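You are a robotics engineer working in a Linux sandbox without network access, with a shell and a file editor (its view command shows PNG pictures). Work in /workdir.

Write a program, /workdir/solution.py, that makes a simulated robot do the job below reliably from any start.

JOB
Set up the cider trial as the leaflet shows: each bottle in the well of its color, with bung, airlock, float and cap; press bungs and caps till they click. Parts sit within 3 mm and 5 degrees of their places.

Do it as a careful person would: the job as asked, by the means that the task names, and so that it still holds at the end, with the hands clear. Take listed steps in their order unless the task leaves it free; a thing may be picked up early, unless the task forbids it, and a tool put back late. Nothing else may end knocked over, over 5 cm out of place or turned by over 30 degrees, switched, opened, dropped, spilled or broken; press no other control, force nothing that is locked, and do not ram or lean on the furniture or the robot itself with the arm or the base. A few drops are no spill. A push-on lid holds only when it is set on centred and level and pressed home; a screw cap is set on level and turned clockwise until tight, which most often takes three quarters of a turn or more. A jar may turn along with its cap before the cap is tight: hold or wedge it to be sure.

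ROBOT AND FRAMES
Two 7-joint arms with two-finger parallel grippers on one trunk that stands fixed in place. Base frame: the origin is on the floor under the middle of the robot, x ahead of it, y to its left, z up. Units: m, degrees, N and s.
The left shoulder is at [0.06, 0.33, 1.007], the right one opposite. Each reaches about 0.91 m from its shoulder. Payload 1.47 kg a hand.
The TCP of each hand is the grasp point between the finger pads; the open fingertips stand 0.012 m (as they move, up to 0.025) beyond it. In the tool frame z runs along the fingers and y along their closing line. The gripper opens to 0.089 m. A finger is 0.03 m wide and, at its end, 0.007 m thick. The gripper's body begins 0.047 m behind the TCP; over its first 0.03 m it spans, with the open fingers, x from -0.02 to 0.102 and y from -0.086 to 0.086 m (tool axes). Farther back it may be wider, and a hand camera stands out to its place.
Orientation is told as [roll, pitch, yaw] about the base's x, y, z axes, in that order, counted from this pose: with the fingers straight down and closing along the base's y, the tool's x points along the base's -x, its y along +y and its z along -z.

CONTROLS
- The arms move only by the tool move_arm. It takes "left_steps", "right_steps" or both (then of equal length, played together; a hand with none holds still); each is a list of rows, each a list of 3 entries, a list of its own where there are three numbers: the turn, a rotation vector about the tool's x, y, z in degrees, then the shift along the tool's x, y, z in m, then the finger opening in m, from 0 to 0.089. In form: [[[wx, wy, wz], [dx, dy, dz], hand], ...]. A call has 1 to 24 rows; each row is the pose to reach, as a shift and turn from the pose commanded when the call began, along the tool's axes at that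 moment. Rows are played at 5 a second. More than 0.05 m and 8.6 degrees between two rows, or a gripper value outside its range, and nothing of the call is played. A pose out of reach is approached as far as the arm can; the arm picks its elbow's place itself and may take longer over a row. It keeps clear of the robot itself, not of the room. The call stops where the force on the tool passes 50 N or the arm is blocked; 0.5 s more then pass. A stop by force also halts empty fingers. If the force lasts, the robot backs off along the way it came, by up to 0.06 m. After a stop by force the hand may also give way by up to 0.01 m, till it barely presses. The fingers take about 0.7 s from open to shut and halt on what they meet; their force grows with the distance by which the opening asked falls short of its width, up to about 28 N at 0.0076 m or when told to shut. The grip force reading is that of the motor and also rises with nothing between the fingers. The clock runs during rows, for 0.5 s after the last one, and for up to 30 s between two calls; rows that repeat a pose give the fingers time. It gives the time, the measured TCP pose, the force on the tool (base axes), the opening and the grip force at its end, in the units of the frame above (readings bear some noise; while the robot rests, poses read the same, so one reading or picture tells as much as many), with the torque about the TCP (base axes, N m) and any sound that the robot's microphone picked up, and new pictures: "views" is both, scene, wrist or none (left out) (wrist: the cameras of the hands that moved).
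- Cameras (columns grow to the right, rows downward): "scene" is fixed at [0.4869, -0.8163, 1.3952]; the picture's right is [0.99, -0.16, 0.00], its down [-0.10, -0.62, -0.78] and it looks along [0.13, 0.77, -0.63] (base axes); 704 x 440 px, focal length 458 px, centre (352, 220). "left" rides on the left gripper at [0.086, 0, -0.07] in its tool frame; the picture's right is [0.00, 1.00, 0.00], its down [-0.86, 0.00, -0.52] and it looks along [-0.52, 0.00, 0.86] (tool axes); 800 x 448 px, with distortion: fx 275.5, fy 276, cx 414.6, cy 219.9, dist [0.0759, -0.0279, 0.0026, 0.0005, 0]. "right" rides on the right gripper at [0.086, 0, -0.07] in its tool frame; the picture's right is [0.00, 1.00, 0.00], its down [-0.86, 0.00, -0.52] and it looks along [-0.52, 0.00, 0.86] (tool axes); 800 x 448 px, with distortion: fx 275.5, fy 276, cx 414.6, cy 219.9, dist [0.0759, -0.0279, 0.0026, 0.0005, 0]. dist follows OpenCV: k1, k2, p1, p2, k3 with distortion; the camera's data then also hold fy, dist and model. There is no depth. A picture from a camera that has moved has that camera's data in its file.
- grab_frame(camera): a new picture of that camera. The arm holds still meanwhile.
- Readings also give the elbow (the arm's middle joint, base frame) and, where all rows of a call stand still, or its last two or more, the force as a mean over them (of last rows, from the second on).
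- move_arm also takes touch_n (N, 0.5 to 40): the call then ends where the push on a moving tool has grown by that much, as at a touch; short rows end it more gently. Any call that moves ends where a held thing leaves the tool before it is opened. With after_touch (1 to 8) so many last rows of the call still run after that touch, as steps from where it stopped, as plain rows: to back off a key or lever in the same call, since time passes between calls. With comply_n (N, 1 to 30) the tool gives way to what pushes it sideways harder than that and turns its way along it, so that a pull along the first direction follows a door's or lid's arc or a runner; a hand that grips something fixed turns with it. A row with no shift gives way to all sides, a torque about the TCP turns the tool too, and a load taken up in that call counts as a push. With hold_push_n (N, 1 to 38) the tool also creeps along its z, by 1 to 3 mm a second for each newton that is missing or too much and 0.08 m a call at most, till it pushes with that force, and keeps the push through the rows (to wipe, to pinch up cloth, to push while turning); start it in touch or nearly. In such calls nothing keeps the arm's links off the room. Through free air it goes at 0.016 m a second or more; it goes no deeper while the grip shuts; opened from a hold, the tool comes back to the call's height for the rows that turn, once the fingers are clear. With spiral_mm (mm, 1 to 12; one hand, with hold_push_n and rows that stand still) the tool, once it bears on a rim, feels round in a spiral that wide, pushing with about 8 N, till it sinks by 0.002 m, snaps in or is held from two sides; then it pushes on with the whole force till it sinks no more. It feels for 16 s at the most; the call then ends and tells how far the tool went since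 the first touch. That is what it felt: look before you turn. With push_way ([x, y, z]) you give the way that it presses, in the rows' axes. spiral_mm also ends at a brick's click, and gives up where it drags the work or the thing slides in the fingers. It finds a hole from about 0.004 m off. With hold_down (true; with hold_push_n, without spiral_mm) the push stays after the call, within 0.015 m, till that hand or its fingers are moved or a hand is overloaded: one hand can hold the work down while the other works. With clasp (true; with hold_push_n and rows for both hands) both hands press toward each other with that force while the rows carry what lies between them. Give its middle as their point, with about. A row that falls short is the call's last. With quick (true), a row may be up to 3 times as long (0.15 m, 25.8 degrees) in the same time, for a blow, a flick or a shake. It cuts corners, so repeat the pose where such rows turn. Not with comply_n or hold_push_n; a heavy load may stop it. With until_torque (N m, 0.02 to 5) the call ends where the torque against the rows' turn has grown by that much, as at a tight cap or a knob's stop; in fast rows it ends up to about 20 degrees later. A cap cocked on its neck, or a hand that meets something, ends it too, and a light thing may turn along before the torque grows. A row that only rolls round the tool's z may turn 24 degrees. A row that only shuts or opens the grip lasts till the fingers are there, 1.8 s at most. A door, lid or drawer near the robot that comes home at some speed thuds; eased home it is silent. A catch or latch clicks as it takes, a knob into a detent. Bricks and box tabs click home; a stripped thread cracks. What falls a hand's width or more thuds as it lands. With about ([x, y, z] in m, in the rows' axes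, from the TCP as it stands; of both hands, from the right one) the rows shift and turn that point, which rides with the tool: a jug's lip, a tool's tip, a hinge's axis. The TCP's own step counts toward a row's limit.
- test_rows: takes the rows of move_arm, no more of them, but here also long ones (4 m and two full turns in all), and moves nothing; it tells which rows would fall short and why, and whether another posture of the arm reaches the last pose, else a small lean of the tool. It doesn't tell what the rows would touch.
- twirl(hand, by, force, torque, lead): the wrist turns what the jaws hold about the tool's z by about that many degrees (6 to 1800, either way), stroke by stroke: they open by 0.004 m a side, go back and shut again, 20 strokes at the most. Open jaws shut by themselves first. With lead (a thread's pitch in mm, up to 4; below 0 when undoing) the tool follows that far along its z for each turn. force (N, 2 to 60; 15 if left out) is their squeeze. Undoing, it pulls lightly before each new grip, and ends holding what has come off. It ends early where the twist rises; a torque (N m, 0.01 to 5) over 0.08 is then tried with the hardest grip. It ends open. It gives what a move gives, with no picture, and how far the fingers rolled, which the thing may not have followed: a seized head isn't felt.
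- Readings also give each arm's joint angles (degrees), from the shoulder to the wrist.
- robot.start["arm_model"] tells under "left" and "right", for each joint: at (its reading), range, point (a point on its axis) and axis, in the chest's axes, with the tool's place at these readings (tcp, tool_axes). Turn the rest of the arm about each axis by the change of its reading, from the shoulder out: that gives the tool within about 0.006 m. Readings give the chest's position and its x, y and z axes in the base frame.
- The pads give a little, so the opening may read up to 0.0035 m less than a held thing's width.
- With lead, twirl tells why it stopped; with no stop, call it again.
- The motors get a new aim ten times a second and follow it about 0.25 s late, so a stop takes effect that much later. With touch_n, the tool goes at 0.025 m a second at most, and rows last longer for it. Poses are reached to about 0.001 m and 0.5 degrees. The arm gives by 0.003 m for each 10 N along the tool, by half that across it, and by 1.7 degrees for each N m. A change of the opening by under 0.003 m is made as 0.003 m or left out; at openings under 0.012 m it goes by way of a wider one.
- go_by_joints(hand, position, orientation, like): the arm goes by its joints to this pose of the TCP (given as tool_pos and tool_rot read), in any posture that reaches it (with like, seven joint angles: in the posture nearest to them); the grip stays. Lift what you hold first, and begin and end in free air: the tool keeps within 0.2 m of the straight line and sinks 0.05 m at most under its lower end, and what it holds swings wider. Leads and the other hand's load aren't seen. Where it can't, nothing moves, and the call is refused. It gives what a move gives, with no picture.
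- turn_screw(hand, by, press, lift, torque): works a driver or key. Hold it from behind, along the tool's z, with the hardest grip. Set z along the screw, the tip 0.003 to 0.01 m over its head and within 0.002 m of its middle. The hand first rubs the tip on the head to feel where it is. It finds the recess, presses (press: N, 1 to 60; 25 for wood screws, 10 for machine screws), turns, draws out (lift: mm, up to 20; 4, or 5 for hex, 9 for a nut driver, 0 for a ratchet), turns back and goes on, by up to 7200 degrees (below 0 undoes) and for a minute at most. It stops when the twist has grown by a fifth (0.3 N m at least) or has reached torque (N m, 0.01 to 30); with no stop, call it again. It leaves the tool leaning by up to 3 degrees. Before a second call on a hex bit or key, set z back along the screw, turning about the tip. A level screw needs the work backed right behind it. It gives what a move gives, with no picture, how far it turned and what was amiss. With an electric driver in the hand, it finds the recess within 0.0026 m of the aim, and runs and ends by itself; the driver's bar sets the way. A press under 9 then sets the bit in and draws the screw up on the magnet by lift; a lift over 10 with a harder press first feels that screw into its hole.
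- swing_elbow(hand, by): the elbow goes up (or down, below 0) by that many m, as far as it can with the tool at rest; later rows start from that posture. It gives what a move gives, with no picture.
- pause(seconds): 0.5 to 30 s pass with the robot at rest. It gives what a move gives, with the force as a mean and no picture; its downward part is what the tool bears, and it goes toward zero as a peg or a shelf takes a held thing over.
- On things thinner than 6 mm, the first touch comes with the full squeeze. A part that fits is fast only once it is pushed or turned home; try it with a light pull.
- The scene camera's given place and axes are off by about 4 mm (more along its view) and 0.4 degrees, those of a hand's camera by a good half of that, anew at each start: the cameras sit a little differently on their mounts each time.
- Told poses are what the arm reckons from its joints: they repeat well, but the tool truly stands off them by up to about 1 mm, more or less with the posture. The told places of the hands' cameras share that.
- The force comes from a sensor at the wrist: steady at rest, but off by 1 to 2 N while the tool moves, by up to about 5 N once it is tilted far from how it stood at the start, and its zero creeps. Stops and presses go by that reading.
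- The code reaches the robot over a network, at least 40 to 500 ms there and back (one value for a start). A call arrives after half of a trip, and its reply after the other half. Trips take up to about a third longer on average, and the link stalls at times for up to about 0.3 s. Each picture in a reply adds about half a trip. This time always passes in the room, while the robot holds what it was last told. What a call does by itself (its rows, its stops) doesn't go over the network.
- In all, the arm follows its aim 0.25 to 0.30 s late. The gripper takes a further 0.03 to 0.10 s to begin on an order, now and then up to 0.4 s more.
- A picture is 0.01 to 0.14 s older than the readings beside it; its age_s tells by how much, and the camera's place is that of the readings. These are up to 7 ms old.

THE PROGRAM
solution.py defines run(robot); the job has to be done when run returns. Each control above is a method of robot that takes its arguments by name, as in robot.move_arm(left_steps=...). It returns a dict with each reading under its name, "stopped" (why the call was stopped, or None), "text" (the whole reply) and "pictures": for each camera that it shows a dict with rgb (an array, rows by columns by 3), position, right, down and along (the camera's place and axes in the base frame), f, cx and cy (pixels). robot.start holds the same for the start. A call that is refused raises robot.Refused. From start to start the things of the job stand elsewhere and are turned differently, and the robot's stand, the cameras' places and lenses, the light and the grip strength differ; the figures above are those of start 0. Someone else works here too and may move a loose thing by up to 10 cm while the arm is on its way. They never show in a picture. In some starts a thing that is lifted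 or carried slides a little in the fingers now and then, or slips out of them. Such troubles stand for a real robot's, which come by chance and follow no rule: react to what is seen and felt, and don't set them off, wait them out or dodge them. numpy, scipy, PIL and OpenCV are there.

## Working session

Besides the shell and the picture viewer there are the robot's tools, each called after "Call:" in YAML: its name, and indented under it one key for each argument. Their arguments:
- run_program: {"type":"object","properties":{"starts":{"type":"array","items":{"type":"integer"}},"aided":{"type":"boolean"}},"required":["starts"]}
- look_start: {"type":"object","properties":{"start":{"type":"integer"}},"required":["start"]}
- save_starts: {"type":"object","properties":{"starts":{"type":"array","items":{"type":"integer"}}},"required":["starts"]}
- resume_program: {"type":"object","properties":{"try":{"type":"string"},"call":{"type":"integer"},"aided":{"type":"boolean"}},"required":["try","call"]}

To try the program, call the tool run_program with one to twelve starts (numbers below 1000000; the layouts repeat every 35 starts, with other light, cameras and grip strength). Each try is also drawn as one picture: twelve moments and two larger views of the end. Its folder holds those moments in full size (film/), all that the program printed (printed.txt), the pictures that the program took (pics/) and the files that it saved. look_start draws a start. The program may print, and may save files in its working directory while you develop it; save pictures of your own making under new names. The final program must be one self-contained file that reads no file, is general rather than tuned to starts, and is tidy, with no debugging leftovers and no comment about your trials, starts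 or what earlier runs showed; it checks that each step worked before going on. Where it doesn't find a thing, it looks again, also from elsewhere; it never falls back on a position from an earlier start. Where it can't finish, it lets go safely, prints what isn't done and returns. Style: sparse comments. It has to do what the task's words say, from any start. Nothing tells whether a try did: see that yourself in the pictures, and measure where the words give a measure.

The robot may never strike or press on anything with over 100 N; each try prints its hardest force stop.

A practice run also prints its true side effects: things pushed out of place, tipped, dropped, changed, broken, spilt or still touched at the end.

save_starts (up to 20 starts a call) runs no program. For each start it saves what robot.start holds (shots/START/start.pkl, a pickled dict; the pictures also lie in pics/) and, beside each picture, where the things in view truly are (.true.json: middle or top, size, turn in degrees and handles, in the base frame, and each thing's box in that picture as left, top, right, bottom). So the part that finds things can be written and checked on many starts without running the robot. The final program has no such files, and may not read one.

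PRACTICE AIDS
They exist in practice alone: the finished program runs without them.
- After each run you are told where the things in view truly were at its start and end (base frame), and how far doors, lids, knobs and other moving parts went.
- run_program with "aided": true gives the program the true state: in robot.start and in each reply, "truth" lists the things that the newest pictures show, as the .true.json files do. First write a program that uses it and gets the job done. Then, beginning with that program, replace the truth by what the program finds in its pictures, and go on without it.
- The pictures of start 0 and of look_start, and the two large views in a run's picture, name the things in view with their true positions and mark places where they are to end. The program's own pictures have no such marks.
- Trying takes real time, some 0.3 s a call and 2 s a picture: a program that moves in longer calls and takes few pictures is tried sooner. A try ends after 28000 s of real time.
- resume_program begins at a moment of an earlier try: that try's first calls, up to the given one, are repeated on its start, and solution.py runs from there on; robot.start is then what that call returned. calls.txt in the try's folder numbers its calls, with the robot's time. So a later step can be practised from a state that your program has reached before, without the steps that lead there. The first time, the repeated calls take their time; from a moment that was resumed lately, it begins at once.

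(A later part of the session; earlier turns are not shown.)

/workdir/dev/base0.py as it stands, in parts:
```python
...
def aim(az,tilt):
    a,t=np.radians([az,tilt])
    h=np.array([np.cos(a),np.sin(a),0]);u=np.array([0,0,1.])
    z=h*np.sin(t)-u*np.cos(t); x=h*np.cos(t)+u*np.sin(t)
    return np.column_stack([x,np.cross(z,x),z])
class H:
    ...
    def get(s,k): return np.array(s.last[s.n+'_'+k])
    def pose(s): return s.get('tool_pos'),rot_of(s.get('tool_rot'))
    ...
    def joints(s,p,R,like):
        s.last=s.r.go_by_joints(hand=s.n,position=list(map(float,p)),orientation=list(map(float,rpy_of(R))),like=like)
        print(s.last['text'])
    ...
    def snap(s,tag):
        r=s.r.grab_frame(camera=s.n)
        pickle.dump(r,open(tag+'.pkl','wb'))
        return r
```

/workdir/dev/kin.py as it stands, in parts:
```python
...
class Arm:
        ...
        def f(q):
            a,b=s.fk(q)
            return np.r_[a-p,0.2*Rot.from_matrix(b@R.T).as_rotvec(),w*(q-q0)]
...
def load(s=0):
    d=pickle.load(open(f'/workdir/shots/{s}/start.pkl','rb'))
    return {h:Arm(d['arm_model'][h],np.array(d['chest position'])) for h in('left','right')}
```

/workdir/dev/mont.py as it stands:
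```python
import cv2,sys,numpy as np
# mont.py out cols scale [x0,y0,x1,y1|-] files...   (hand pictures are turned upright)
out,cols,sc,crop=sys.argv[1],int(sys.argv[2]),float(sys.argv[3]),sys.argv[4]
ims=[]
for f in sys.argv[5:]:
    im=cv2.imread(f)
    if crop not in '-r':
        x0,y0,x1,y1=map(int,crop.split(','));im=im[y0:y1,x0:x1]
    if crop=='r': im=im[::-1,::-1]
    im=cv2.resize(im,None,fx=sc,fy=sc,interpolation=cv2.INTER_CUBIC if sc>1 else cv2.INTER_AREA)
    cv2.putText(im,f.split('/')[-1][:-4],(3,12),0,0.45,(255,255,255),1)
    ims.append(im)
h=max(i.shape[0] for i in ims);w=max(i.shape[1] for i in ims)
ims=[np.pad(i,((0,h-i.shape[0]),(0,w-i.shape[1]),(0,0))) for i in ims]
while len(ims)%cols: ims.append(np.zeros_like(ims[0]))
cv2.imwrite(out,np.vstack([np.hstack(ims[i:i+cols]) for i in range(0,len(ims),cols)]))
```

View /workdir/pics/t.png

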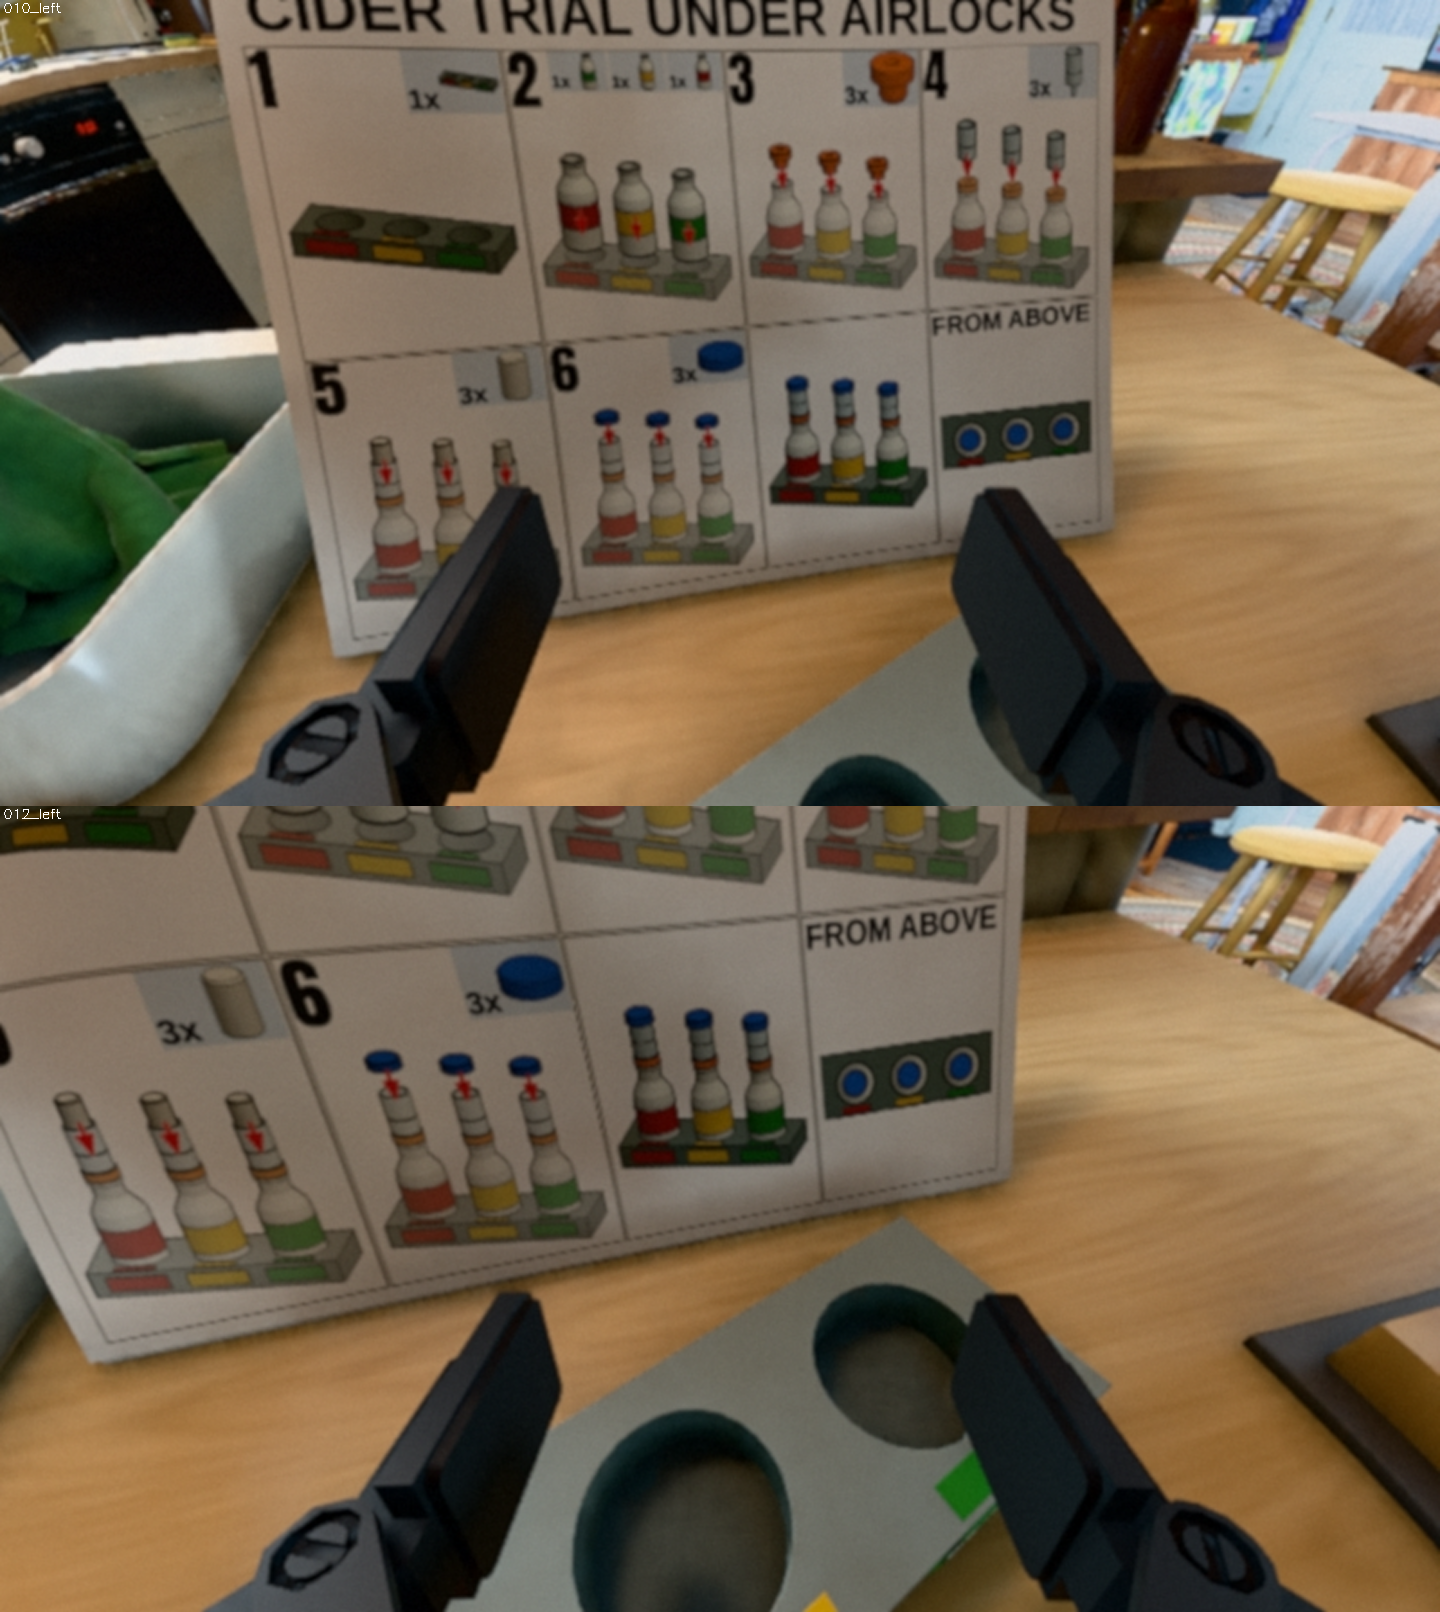

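View /workdir/pics/t2.png

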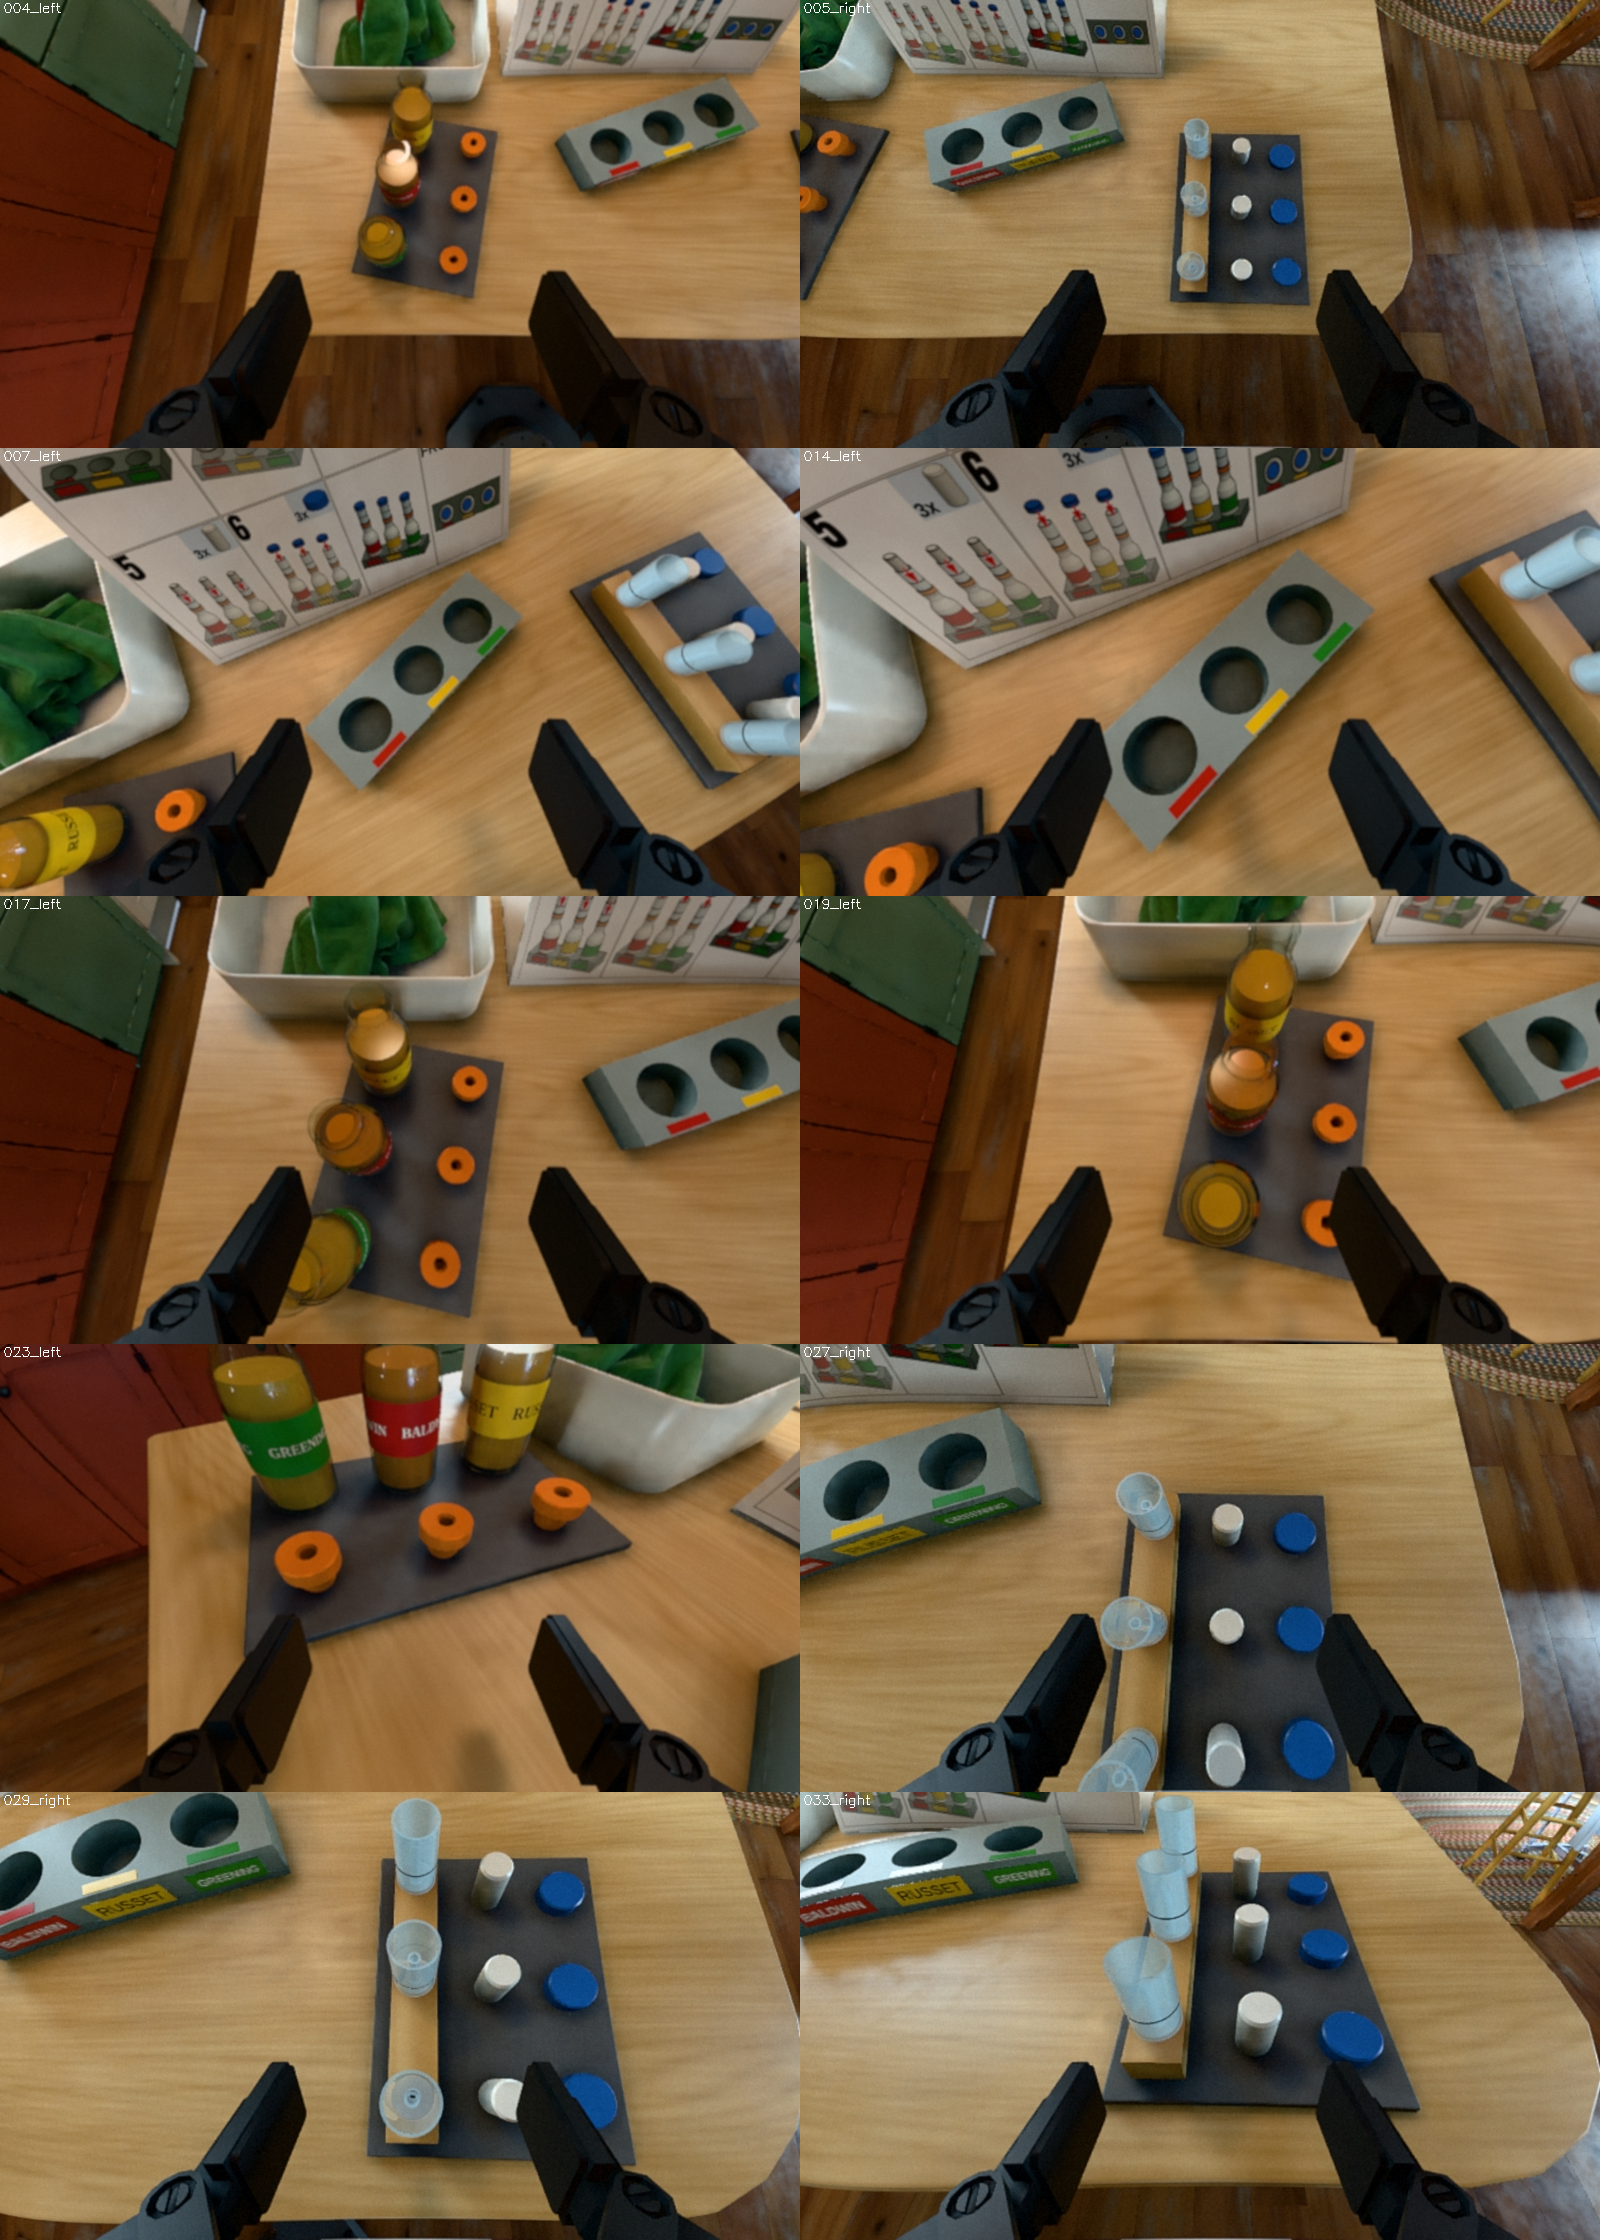

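```bash
cd /workdir/dev; cat > cam.py <<'E'
import numpy as np, cv2, json
def loadpic(f):
    d=json.load(open(f[:-4]+'.json'));d={k:(np.array(v) if isinstance(v,list) else v) for k,v in d.items()}
    d['rgb']=cv2.imread(f)[:,:,::-1].copy();return d
def proj(c,P):
    P=np.asarray(P,float)-c['position'];R=np.array([c['right'],c['down'],c['along']])
    q=P@R.T;x,y=q[...,0]/q[...,2],q[...,1]/q[...,2]
    if 'dist' in c:
        k1,k2,p1,p2,k3=c['dist'];r=x*x+y*y;g=1+k1*r+k2*r*r+k3*r**3
        x,y=x*g+2*p1*x*y+p2*(r+2*x*x),y*g+p1*(r+2*y*y)+2*p2*x*y
    return np.stack([c['f']*x+c['cx'],c.get('fy',c['f'])*y+c['cy']],-1)
def side(c,xy,z0,z1,w=0.04,res=0.0002):
    "picture laid on the upright plane through xy that faces the camera"
    d=np.array(xy)-c['position'][:2];d/=np.linalg.norm(d);r=np.array([d[1],-d[0],0])
    U,Z=np.meshgrid(np.arange(-w,w,res),np.arange(z1,z0,-res))
    P=np.r_[xy,0]+U[...,None]*r+Z[...,None]*np.array([0,0,1.])
    uv=proj(c,P).astype(np.float32);return cv2.remap(c['rgb'],uv[...,0],uv[...,1],cv2.INTER_CUBIC)
def top(c,xy,z,w=0.04,res=0.0002):
    Y,X=np.meshgrid(np.arange(w,-w,-res),np.arange(w,-w,-res))
    P=np.stack([X+xy[0],Y+xy[1],X*0+z],-1)
    uv=proj(c,P).astype(np.float32);return cv2.remap(c['rgb'],uv[...,0],uv[...,1],cv2.INTER_CUBIC)
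def grid(im,res=0.0002,every=0.01):
    im=im.copy();n=int(round(every/res))
    for i in range(0,im.shape[0],n):
        for j in range(0,im.shape[1],n): im[max(i-2,0):i+3,j]=(255,0,255);im[i,max(j-2,0):j+3]=(255,0,255)
    return im
def save(f,im): cv2.imwrite(f,np.ascontiguousarray(im[:,:,::-1]))
E
cat base0.py - > ../solution.py <<'E'
def run(robot):
    L,Rr=H(robot,'left'),H(robot,'right')
    L.joints([0.55,0.33,1.05],aim(0,45),[0,0,0,130,0,0,0])
    Rr.joints([0.55,-0.33,1.05],aim(0,45),[0,0,0,130,0,0,0])
    def go(h,p,R,**k):
        t=robot.test_rows(**{h.n+'_steps':[[Rot.from_matrix(h.pose()[1].T@R).as_rotvec(degrees=True).tolist(),(h.pose()[1].T@(np.array(p)-h.pose()[0])).tolist(),0.089]]})
        print(t)
        h.go(p,R,**k)
    go(L,[0.619,0.371,0.905],aim(0,51));L.snap('a')
    go(L,[0.62,0.30,0.95],aim(0,51))
    go(L,[0.688,0.26,0.81],aim(-10,51));L.snap('a')
    go(L,[0.688,0.26,0.90],aim(-10,51))
    go(L,[0.66,0.20,0.86],aim(30,60))
    go(L,[0.70,0.24,0.82],aim(50,90));L.snap('a')
    go(L,[0.66,0.20,0.86],aim(30,60))
    go(L,[0.74,0.04,0.86],aim(-20,51));L.snap('a')
    go(L,[0.6,0.3,1.0],aim(0,51))
    go(Rr,[0.677,-0.305,0.855],aim(0,51));Rr.snap('a')
    go(Rr,[0.676,-0.37,0.85],aim(0,51));Rr.snap('a')
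    go(Rr,[0.66,-0.50,0.85],aim(0,51))
    go(Rr,[0.69,-0.50,0.79],aim(40,70));Rr.snap('a')
    go(Rr,[0.69,-0.50,0.90],aim(0,50))
    go(Rr,[0.69,-0.20,0.90],aim(0,50))
    go(Rr,[0.68,-0.21,0.80],aim(-30,75));Rr.snap('a')
    go(Rr,[0.69,-0.20,0.90],aim(0,50))
    for g in (0.06,0.036,0.0):
        Rr.go([0.69,-0.20,0.90],gap=g,hold=3);Rr.snap('a')
    go(L,[0.60,-0.03,0.87],aim(-80,100));L.snap('a')
    Rr.go([0.69,-0.20,0.90],gap=0.036,hold=3);L.snap('a')
E
```

```text
(no output)
```

Call:
run_program:
  starts: [0]
  aided: true

```text
start 0: the program ran to its end; ended at 63 s after 55 calls; force stops 0; side effects: none; picture: runs/005_start0/film.png
truly, at the start (base frame, m): soapstone block middle [0.797, -0.039, 0.757], turned -70.0 degrees; red label bottle middle [0.707, 0.353, 0.815], turned -102.0 degrees; airlock middle [0.587, -0.303, 0.789], turned -91.0 degrees; airlock float middle [0.586, -0.368, 0.769], turned -91.0 degrees; yellow label bottle middle [0.796, 0.334, 0.815], turned -102.0 degrees; airlock middle [0.677, -0.305, 0.789], turned -91.0 degrees; airlock float middle [0.676, -0.37, 0.769], turned -91.0 degrees; green label bottle middle [0.619, 0.371, 0.815], turned -102.0 degrees; airlock middle [0.767, -0.307, 0.789], turned -91.0 degrees; airlock float middle [0.766, -0.371, 0.769], turned -91.0 degrees; rubber bung middle [0.6, 0.278, 0.762], turned -102.0 degrees; dust cap middle [0.585, -0.434, 0.754], turned -91.0 degrees; rubber bung middle [0.688, 0.26, 0.762], turned -102.0 degrees; dust cap middle [0.675, -0.436, 0.754], turned -91.0 degrees; rubber bung middle [0.776, 0.241, 0.762], turned -102.0 degrees; dust cap middle [0.765, -0.437, 0.754], turned -91.0 degrees
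truly, at the end (base frame, m): soapstone block middle [0.797, -0.039, 0.757], turned -70.0 degrees; red label bottle middle [0.708, 0.353, 0.815], turned -102.0 degrees; airlock middle [0.587, -0.303, 0.789], turned -91.0 degrees; airlock float middle [0.586, -0.368, 0.769], turned -91.0 degrees; yellow label bottle middle [0.796, 0.335, 0.815], turned -102.0 degrees; airlock middle [0.677, -0.305, 0.789], turned -91.0 degrees; airlock float middle [0.676, -0.37, 0.769], turned -91.0 degrees; green label bottle middle [0.619, 0.371, 0.815], turned -102.0 degrees; airlock middle [0.767, -0.307, 0.789], turned -91.0 degrees; airlock float middle [0.766, -0.371, 0.769], turned -91.0 degrees; dust cap middle [0.585, -0.434, 0.754], turned -91.0 degrees; rubber bung middle [0.689, 0.26, 0.762], turned -102.0 degrees; dust cap middle [0.675, -0.436, 0.754], turned -91.0 degrees; rubber bung middle [0.777, 0.242, 0.762], turned -102.0 degrees; dust cap middle [0.765, -0.437, 0.754], turned -91.0 degrees; airlock board middle [0.676, -0.37, 0.757], turned -91.0 degrees
5], 'yaw': -102.0, 'tilt': 0, 'foot_top_z': [0.748, 0.883]}, {'name': 'airlock', 'centre': [0.587, -0.303, 0.789], 'size': [0.033, 0.033, 0.079], 'yaw': -91.0, 'tilt': 0, 'foot_top_z': [0.75, 0.829]}, {'name': 'airlock float', 'centre': [0.586, -0.368, 0.769], 'size': [0.026, 0.025, 0.042], 'yaw': -91.0, 'tilt': 0, 'foot_top_z': [0.748, 0.79]}, {'name': 'yellow label bottle', 'centre': [0.796, 0.334, 0.815], 'size': [0.058, 0.058, 0.135], 'yaw': -102.0, 'tilt': 0, 'foot_top_z': [0.748, 0.883]}, {'name': 'airlock', 'centre': [0.677, -0.305, 0.789], 'size': [0.033, 0.033, 0.079], 'yaw': -91.0, 'tilt': 0, 'foot_top_z': [0.75, 0.829]}, {'name': 'airlock float', 'centre': [0.676, -0.37, 0.769], 'size': [0.026, 0.025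, 0.042], 'yaw': -91.0, 'tilt': 0, 'foot_top_z': [0.748, 0.79]}, {'name': 'green label bottle', 'centre': [0.619, 0.371, 0.815], 'size': [0.058, 0.058, 0.135], 'yaw': -102.0, 'tilt': 0, 'foot_top_z': [0.748, 0.883]}, {'name': 'airlock', 'centre': [0.767, -0.307, 0.789], 'size': [0.033, 0.033, 0.079], 'yaw': -91.0, 'tilt': 0, 'foot_top_z': [0.75, 0.829]}, {'name': 'airlock float', 'centre': [0.766, -0.371, 0.769], 'size': [0.026, 0.025, 0.042], 'yaw': -91.0, 'tilt': 0, 'foot_top_z': [0.748, 0.79]}, {'name': 'rubber bung', 'centre': [0.6, 0.278, 0.762], 'size': [0.036, 0.036, 0.028], 'yaw': -102.0, 'tilt': 0, 'foot_top_z': [0.748, 0.776]}, {'name': 'dust cap', 'centre': [0.585, -0.434, 0.754], 'size': [0.039, 0.039, 0.012], 'yaw': -91.0, 'tilt': 0, 'foot_top_z': [0.748, 0.76]}, {'name': 'rubber bung', 'centre': [0.688, 0.26, 0.762], 'size': [0.036, 0.036, 0.028], 'yaw': -102.0, 'tilt': 0, 'foot_top_z': [0.748, 0.776]}, {'name': 'dust cap', 'centre': [0.675, -0.436, 0.754], 'size': [0.039, 0.039, 0.012], 'yaw': -91.0, 'tilt': 0, 'foot_top_z': [0.748, 0.76]}, {'name': 'rubber bung', 'centre': [0.776, 0.241, 0.762], 'size': [0.036, 0.036, 0.028], 'yaw': -102.0, 'tilt': 0, 'foot_top_z': [0.748, 0.776]}, {'name': 'dust cap', 'centre': [0.765, -0.437, 0.754], 'size': [0.039, 0.039, 0.012], 'yaw': -91.0, 'tilt': 0, 'foot_top_z': [0.748, 0.76]}], 'pictures': {}}
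left go [ 0.6  -0.03  0.87] err [ 1.7 47.2 21. ] [ 4.97  5.85 11.41] F [0.8 1.3 0.3] gap 0.0888 0.0 q [ 155.9  -74.1 -138.8  100.   -83.8  -53.3    8.6] stopped in row 14 (left hand): the arm was blocked; the commanded pose is now the measured one t 60.7
right go [ 0.69 -0.2   0.9 ] err [0.4 0.3 0.2] [0. 0. 0.] F [ 0.1  1.6 -0.4] gap 0.0359 0.0 q [ 21.7  26.8   3.  116.5  61.2 -22.2 -44.2] None t 62.7
```

```bash
cd /workdir/runs/005_start0; cut -c1-230 printed.txt | grep -v "^\(left\|right\)_\|^chest\|^time_s"; ls pics/*.png; cd ../..; python3 dev/mont.py pics/t2.png 2 1 - $(ls runs/005_start0/pics/*.png | grep -v 000_)
```

```text
{'stopped': None, 'text': 'every row is in reach', 'every row is in reach': '', 'truth': [{'name': 'soapstone block', 'centre': [0.797, -0.039, 0.757], 'size': [0.27, 0.09, 0.035], 'yaw': -70.0, 'tilt': 0, 'foot_top_z': [0.74, 0.7
left go [0.619 0.371 0.905] err [0.6 0.1 0.3] [-0.19 -0.2  -0.03] F [-0.2 -0.7 -0.2] gap 0.0888 0.0 q [ 36.2  20.7 -54.  139.4 -43.8 -34.1  42.1] None t 10.1
{'stopped': None, 'text': 'every row is in reach', 'every row is in reach': '', 'truth': [{'name': 'soapstone block', 'centre': [0.797, -0.039, 0.757], 'size': [0.27, 0.09, 0.035], 'yaw': -70.0, 'tilt': 0, 'foot_top_z': [0.74, 0.7
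left go [0.62 0.3  0.95] err [ 0.2 -0.4  0.3] [-0.19 -0.2  -0.03] F [ 0.1 -0.2 -0.5] gap 0.0888 0.0 q [ 65.5  10.4 -68.7 142.4 -25.5 -19.9  30.1] None t 11.9
{'stopped': None, 'text': 'every row is in reach', 'every row is in reach': '', 'truth': [{'name': 'soapstone block', 'centre': [0.797, -0.039, 0.757], 'size': [0.27, 0.09, 0.035], 'yaw': -70.0, 'tilt': 0, 'foot_top_z': [0.74, 0.7
left go [0.688 0.26  0.81 ] err [-0.7  1.  -1.1] [0.28 0.15 0.41] F [ 0.  -0.4 -0.5] gap 0.0888 0.1 q [ 32.6  44.5 -38.6 122.2 -33.4 -40.1  43.5] None t 14.1
{'stopped': None, 'text': 'every row is in reach', 'every row is in reach': '', 'truth': [{'name': 'soapstone block', 'centre': [0.797, -0.039, 0.757], 'size': [0.27, 0.09, 0.035], 'yaw': -70.0, 'tilt': 0, 'foot_top_z': [0.74, 0.7
left go [0.688 0.26  0.9  ] err [0.  0.4 0.7] [ 0.25 -0.04 -0.09] F [-0.1 -0.3 -0.2] gap 0.0888 0.0 q [ 30.2  27.9 -37.6 122.7 -49.2 -28.2  50. ] None t 16.1
{'stopped': None, 'text': 'every row is in reach', 'every row is in reach': '', 'truth': [{'name': 'soapstone block', 'centre': [0.797, -0.039, 0.757], 'size': [0.27, 0.09, 0.035], 'yaw': -70.0, 'tilt': 0, 'foot_top_z': [0.74, 0.7
left go [0.66 0.2  0.86] err [-0.1 -0.1  0.3] [-0.09  0.06 -0.09] F [ 0.1 -0.2 -0.2] gap 0.0888 0.0 q [ 86.9  65.5 -69.2 124.   17.3   0.2  62. ] None t 18.3
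{'stopped': None, 'text': 'every row is in reach', 'every row is in reach': '', 'truth': [{'name': 'soapstone block', 'centre': [0.797, -0.039, 0.757], 'size': [0.27, 0.09, 0.035], 'yaw': -70.0, 'tilt': 0, 'foot_top_z': [0.74, 0.7
left go [0.7  0.24 0.82] err [ 0.1  0.2 -0.2] [-0. -0. -0.] F [ 0.6 -0.7 -0.4] gap 0.0888 0.1 q [ 83.9 110.5 -80.6  98.7  13.2  32.8 100.4] None t 20.5
{'stopped': None, 'text': 'every row is in reach', 'every row is in reach': '', 'truth': [{'name': 'soapstone block', 'centre': [0.797, -0.039, 0.757], 'size': [0.27, 0.09, 0.035], 'yaw': -70.0, 'tilt': 0, 'foot_top_z': [0.74, 0.7
left go [0.66 0.2  0.86] err [-0.3 -0.5 -0.4] [-0.13 -0.08 -0.06] F [-0.1 -0.7 -0.2] gap 0.0888 0.2 q [ 86.4  64.  -70.  124.5   6.4  -0.3  71.2] None t 22.9
{'stopped': None, 'text': 'every row is in reach', 'every row is in reach': '', 'truth': [{'name': 'soapstone block', 'centre': [0.797, -0.039, 0.757], 'size': [0.27, 0.09, 0.035], 'yaw': -70.0, 'tilt': 0, 'foot_top_z': [0.74, 0.7
left go [0.74 0.04 0.86] err [0.5 0.5 0.5] [-0.27 -0.01 -0.11] F [ 0.1 -0.4 -0.4] gap 0.0888 0.1 q [ 33.4  44.  -19.3  98.4 -35.9 -15.6  45. ] None t 25.7
{'stopped': None, 'text': 'every row is in reach', 'every row is in reach': '', 'truth': [{'name': 'soapstone block', 'centre': [0.797, -0.039, 0.757], 'size': [0.27, 0.09, 0.035], 'yaw': -70.0, 'tilt': 0, 'foot_top_z': [0.74, 0.7
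left go [0.6 0.3 1. ] err [-0.8 -0.9  0.6] [ 0.31 -0.   -0.01] F [-0.1 -0.6 -0.1] gap 0.0888 0.0 q [ 144.     8.1 -147.2  143.8  -33.2   -9.7   33.8] None t 29.3
{'stopped': None, 'text': 'every row is in reach', 'every row is in reach': '', 'truth': [{'name': 'soapstone block', 'centre': [0.797, -0.039, 0.757], 'size': [0.27, 0.09, 0.035], 'yaw': -70.0, 'tilt': 0, 'foot_top_z': [0.74, 0.7
right go [ 0.677 -0.305  0.855] err [ 0.3 -0.2 -0.8] [-0.06 -0.2   0.02] F [ 0.1  1.4 -0.6] gap 0.0888 0.0 q [-24.8  34.2  38.5 127.6  34.6 -35.3 -40.8] None t 32.2
{'stopped': None, 'text': 'every row is in reach', 'every row is in reach': '', 'truth': [{'name': 'soapstone block', 'centre': [0.797, -0.039, 0.757], 'size': [0.27, 0.09, 0.035], 'yaw': -70.0, 'tilt': 0, 'foot_top_z': [0.74, 0.7
right go [ 0.676 -0.37   0.85 ] err [0.  1.  0.5] [0.06 0.3  0.08] F [ 0.3  1.4 -0.4] gap 0.0888 0.1 q [-36.4  34.3  40.  129.6  23.3 -31.6 -37.9] None t 34.1
{'stopped': None, 'text': 'every row is in reach', 'every row is in reach': '', 'truth': [{'name': 'soapstone block', 'centre': [0.797, -0.039, 0.757], 'size': [0.27, 0.09, 0.035], 'yaw': -70.0, 'tilt': 0, 'foot_top_z': [0.74, 0.7
right go [ 0.66 -0.5   0.85] err [-0.4 -1.3 -0.1] [-0.19 -0.3  -0.13] F [ 0.2  1.5 -0.6] gap 0.0888 0.0 q [-62.4  39.1  47.7 128.8   5.2 -24.1 -39.6] None t 36.3
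{'stopped': None, 'text': 'every row is in reach', 'every row is in reach': '', 'truth': [{'name': 'soapstone block', 'centre': [0.797, -0.039, 0.757], 'size': [0.27, 0.09, 0.035], 'yaw': -70.0, 'tilt': 0, 'foot_top_z': [0.74, 0.7
right go [ 0.69 -0.5   0.79] err [0.7 0.4 0.5] [0.08 0.33 0.05] F [ 0.1  1.  -0.2] gap 0.0888 0.1 q [-87.3  97.5  74.4 101.5 -30.1  23.6 -77.3] None t 38.8
{'stopped': None, 'text': 'every row is in reach', 'every row is in reach': '', 'truth': [{'name': 'soapstone block', 'centre': [0.797, -0.039, 0.757], 'size': [0.27, 0.09, 0.035], 'yaw': -70.0, 'tilt': 0, 'foot_top_z': [0.74, 0.7
right go [ 0.69 -0.5   0.9 ] err [-0.9  0.7 -0.5] [-0.  -0.2 -0.1] F [ 0.2  1.4 -0.4] gap 0.0888 0.1 q [-57.   31.7  42.9 123.1   0.3 -14.2 -28. ] None t 42.2
{'stopped': None, 'text': 'every row is in reach', 'every row is in reach': '', 'truth': [{'name': 'soapstone block', 'centre': [0.797, -0.039, 0.757], 'size': [0.27, 0.09, 0.035], 'yaw': -70.0, 'tilt': 0, 'foot_top_z': [0.74, 0.7
right go [ 0.69 -0.2   0.9 ] err [ 0.5 -2.1  1.3] [-0.06 -0.2  -0.18] F [ 0.1  1.4 -0.5] gap 0.0888 0.1 q [ 21.2  26.6   3.3 116.8  60.8 -22.4 -44. ] None t 46.0
{'stopped': None, 'text': 'every row is in reach', 'every row is in reach': '', 'truth': [{'name': 'soapstone block', 'centre': [0.797, -0.039, 0.757], 'size': [0.27, 0.09, 0.035], 'yaw': -70.0, 'tilt': 0, 'foot_top_z': [0.74, 0.7
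right go [ 0.68 -0.21  0.8 ] err [-0.9  1.9 -0.3] [0.27 0.42 0.3 ] F [ 0.5  2.  -1.1] gap 0.0888 0.1 q [ 30.7  65.3   3.8  91.3  69.1 -67.9 -23.9] None t 49.0
{'stopped': None, 'text': 'every row is in reach', 'every row is in reach': '', 'truth': [{'name': 'soapstone block', 'centre': [0.797, -0.039, 0.757], 'size': [0.27, 0.09, 0.035], 'yaw': -70.0, 'tilt': 0, 'foot_top_z': [0.74, 0.7
right go [ 0.69 -0.2   0.9 ] err [-1.   0.4  0.2] [ 0.  -0.1  0. ] F [0.2 0.9 0.2] gap 0.0888 0.0 q [ 21.3  26.6   3.5 116.9  60.9 -22.4 -43.9] None t 51.4
right go [ 0.69 -0.2   0.9 ] err [ 0.1  0.2 -0.3] [0. 0. 0.] F [ 0.3  1.2 -0.4] gap 0.0599 0.0 q [ 21.3  26.8   3.3 116.7  60.9 -22.4 -44. ] None t 52.9
right go [ 0.69 -0.2   0.9 ] err [ 0.2 -0.8  0.2] [0. 0. 0.] F [ 0.2  1.1 -0.3] gap 0.0359 0.0 q [ 21.3  26.7   3.2 116.7  60.9 -22.3 -44. ] None t 55.0
right go [ 0.69 -0.2   0.9 ] err [0.4 0.1 0.2] [0. 0. 0.] F [ 0.2  1.3 -0.4] gap 0.0 22.3 q [ 21.6  26.8   3.1 116.6  61.2 -22.3 -44.2] None t 57.0
{'stopped': None, 'text': 'every row is in reach', 'every row is in reach': '', 'truth': [{'name': 'soapstone block', 'centre': [0.797, -0.039, 0.757], 'size': [0.27, 0.09, 0.035], 'yaw': -70.0, 'tilt': 0, 'foot_top_z': [0.74, 0.7
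left go [ 0.6  -0.03  0.87] err [ 1.7 47.2 21. ] [ 4.97  5.85 11.41] F [0.8 1.3 0.3] gap 0.0888 0.0 q [ 155.9  -74.1 -138.8  100.   -83.8  -53.3    8.6] stopped in row 14 (left hand): the arm was blocked; the commanded pose is now
right go [ 0.69 -0.2   0.9 ] err [0.4 0.3 0.2] [0. 0. 0.] F [ 0.1  1.6 -0.4] gap 0.0359 0.0 q [ 21.7  26.8   3.  116.5  61.2 -22.2 -44.2] None t 62.7
pics/000_left.png
pics/000_right.png
pics/000_scene.png
pics/006_left.png
pics/012_left.png
pics/020_left.png
pics/026_left.png
pics/032_right.png
pics/035_right.png
pics/041_right.png
pics/049_right.png
pics/054_right.png
pics/056_right.png
pics/059_right.png
pics/062_left.png
pics/065_left.png
```

View /workdir/pics/t2.png

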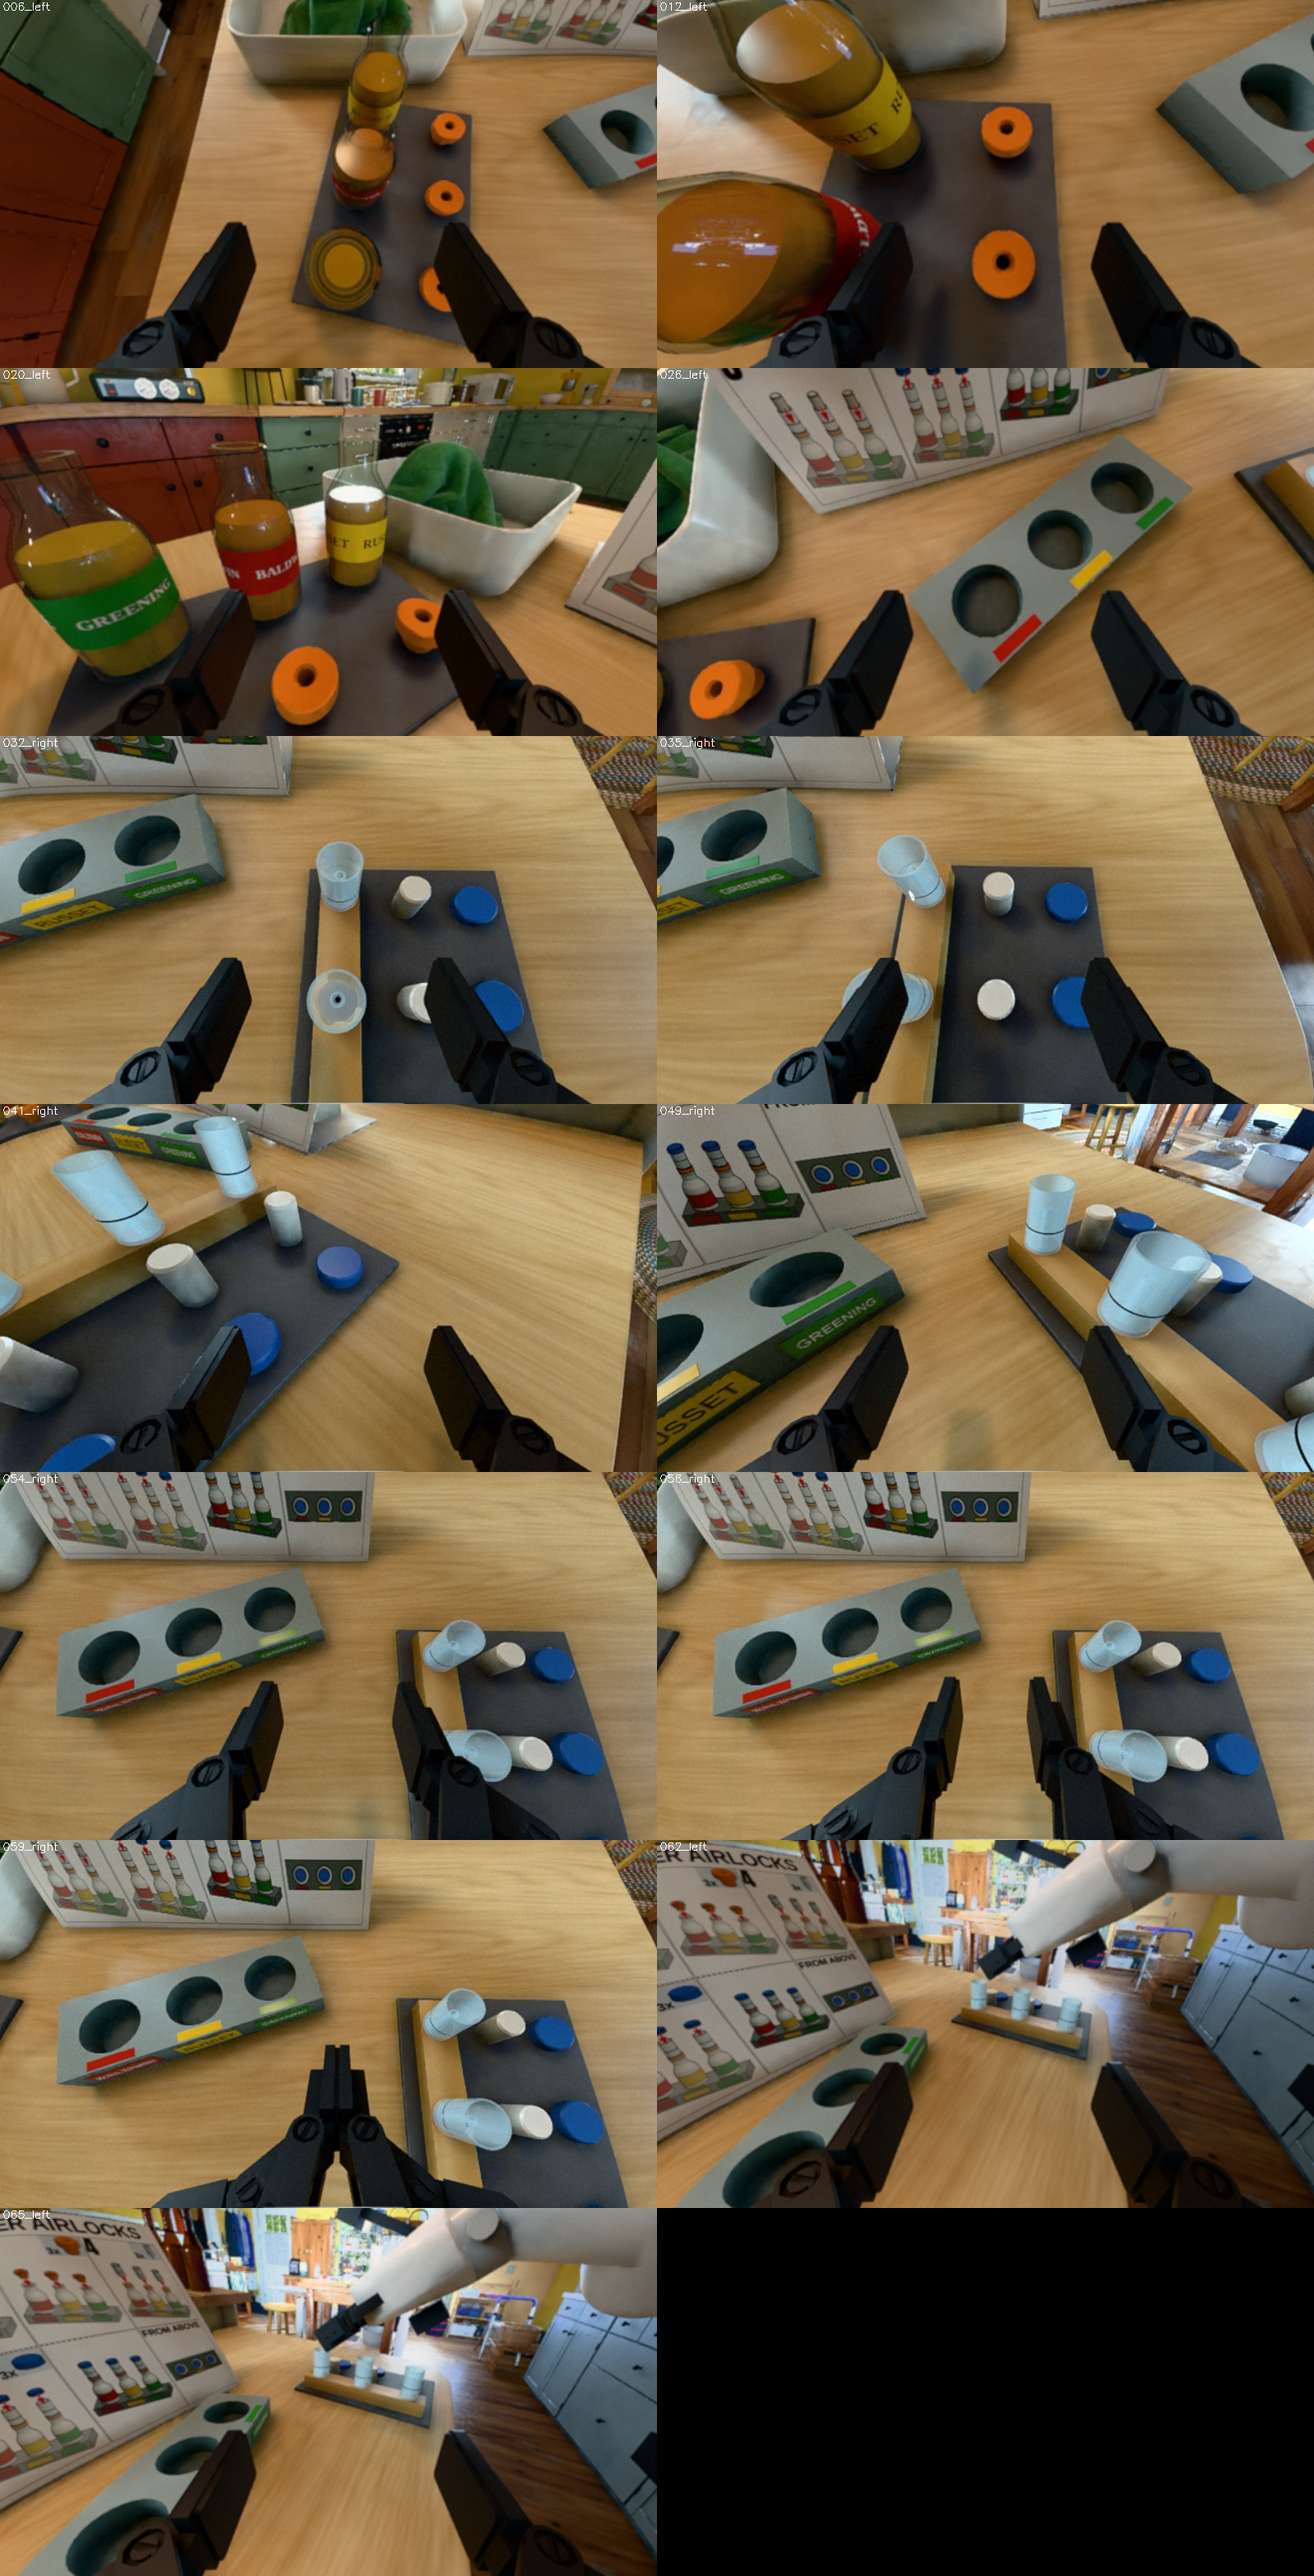

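```bash
cd /workdir/dev; cat > m1.py <<'E'
from cam import *
P='../runs/005_start0/pics/'
def g(im): return (255*(im/255.)**0.75).astype(np.uint8)
a=loadpic(P+'020_left.png');b=loadpic(P+'049_right.png');c=loadpic(P+'041_right.png');i=loadpic('../runs/004_start0/pics/023_left.png')
ims=[side(a,(0.7075,0.353),0.74,0.90),side(a,(0.796,0.334),0.74,0.90),side(i,(0.688,0.26),0.74,0.90,0.03),side(b,(0.767,-0.307),0.74,0.90,0.03),side(c,(0.766,-0.371),0.74,0.9,0.03)]
save('../pics/t.png',np.hstack([grid(g(x)) for x in ims]))
ims=[top(loadpic(P+'006_left.png'),(0.619,0.371),0.883,0.03,0.00015),top(loadpic(P+'012_left.png'),(0.688,0.26),0.776,0.03,0.00015),top(loadpic(P+'032_right.png'),(0.677,-0.305),0.829,0.03,0.00015),top(loadpic(P+'035_right.png'),(0.676,-0.37),0.79,0.03,0.00015)]
r1=np.hstack([grid(g(x),0.00015,0.015) for x in ims])
c=loadpic(P+'026_left.png')
u=np.array([np.cos(np.radians(-70)),np.sin(np.radians(-70)),0]);v=np.array([-u[1],u[0],0])
U,V=np.meshgrid(np.arange(-0.16,0.16,0.0002)[:1600],np.arange(0.06,-0.06,-0.0002))
uv=proj(c,np.array([0.797,-0.039,0.775])+U[...,None]*u+V[...,None]*v).astype(np.float32)
r2=grid(cv2.remap(c['rgb'],uv[...,0],uv[...,1],cv2.INTER_CUBIC))
save('../pics/t2.png',np.vstack([r1[:,:1600],r2]))
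E
python3 m1.py
```

```text
(no output)
```

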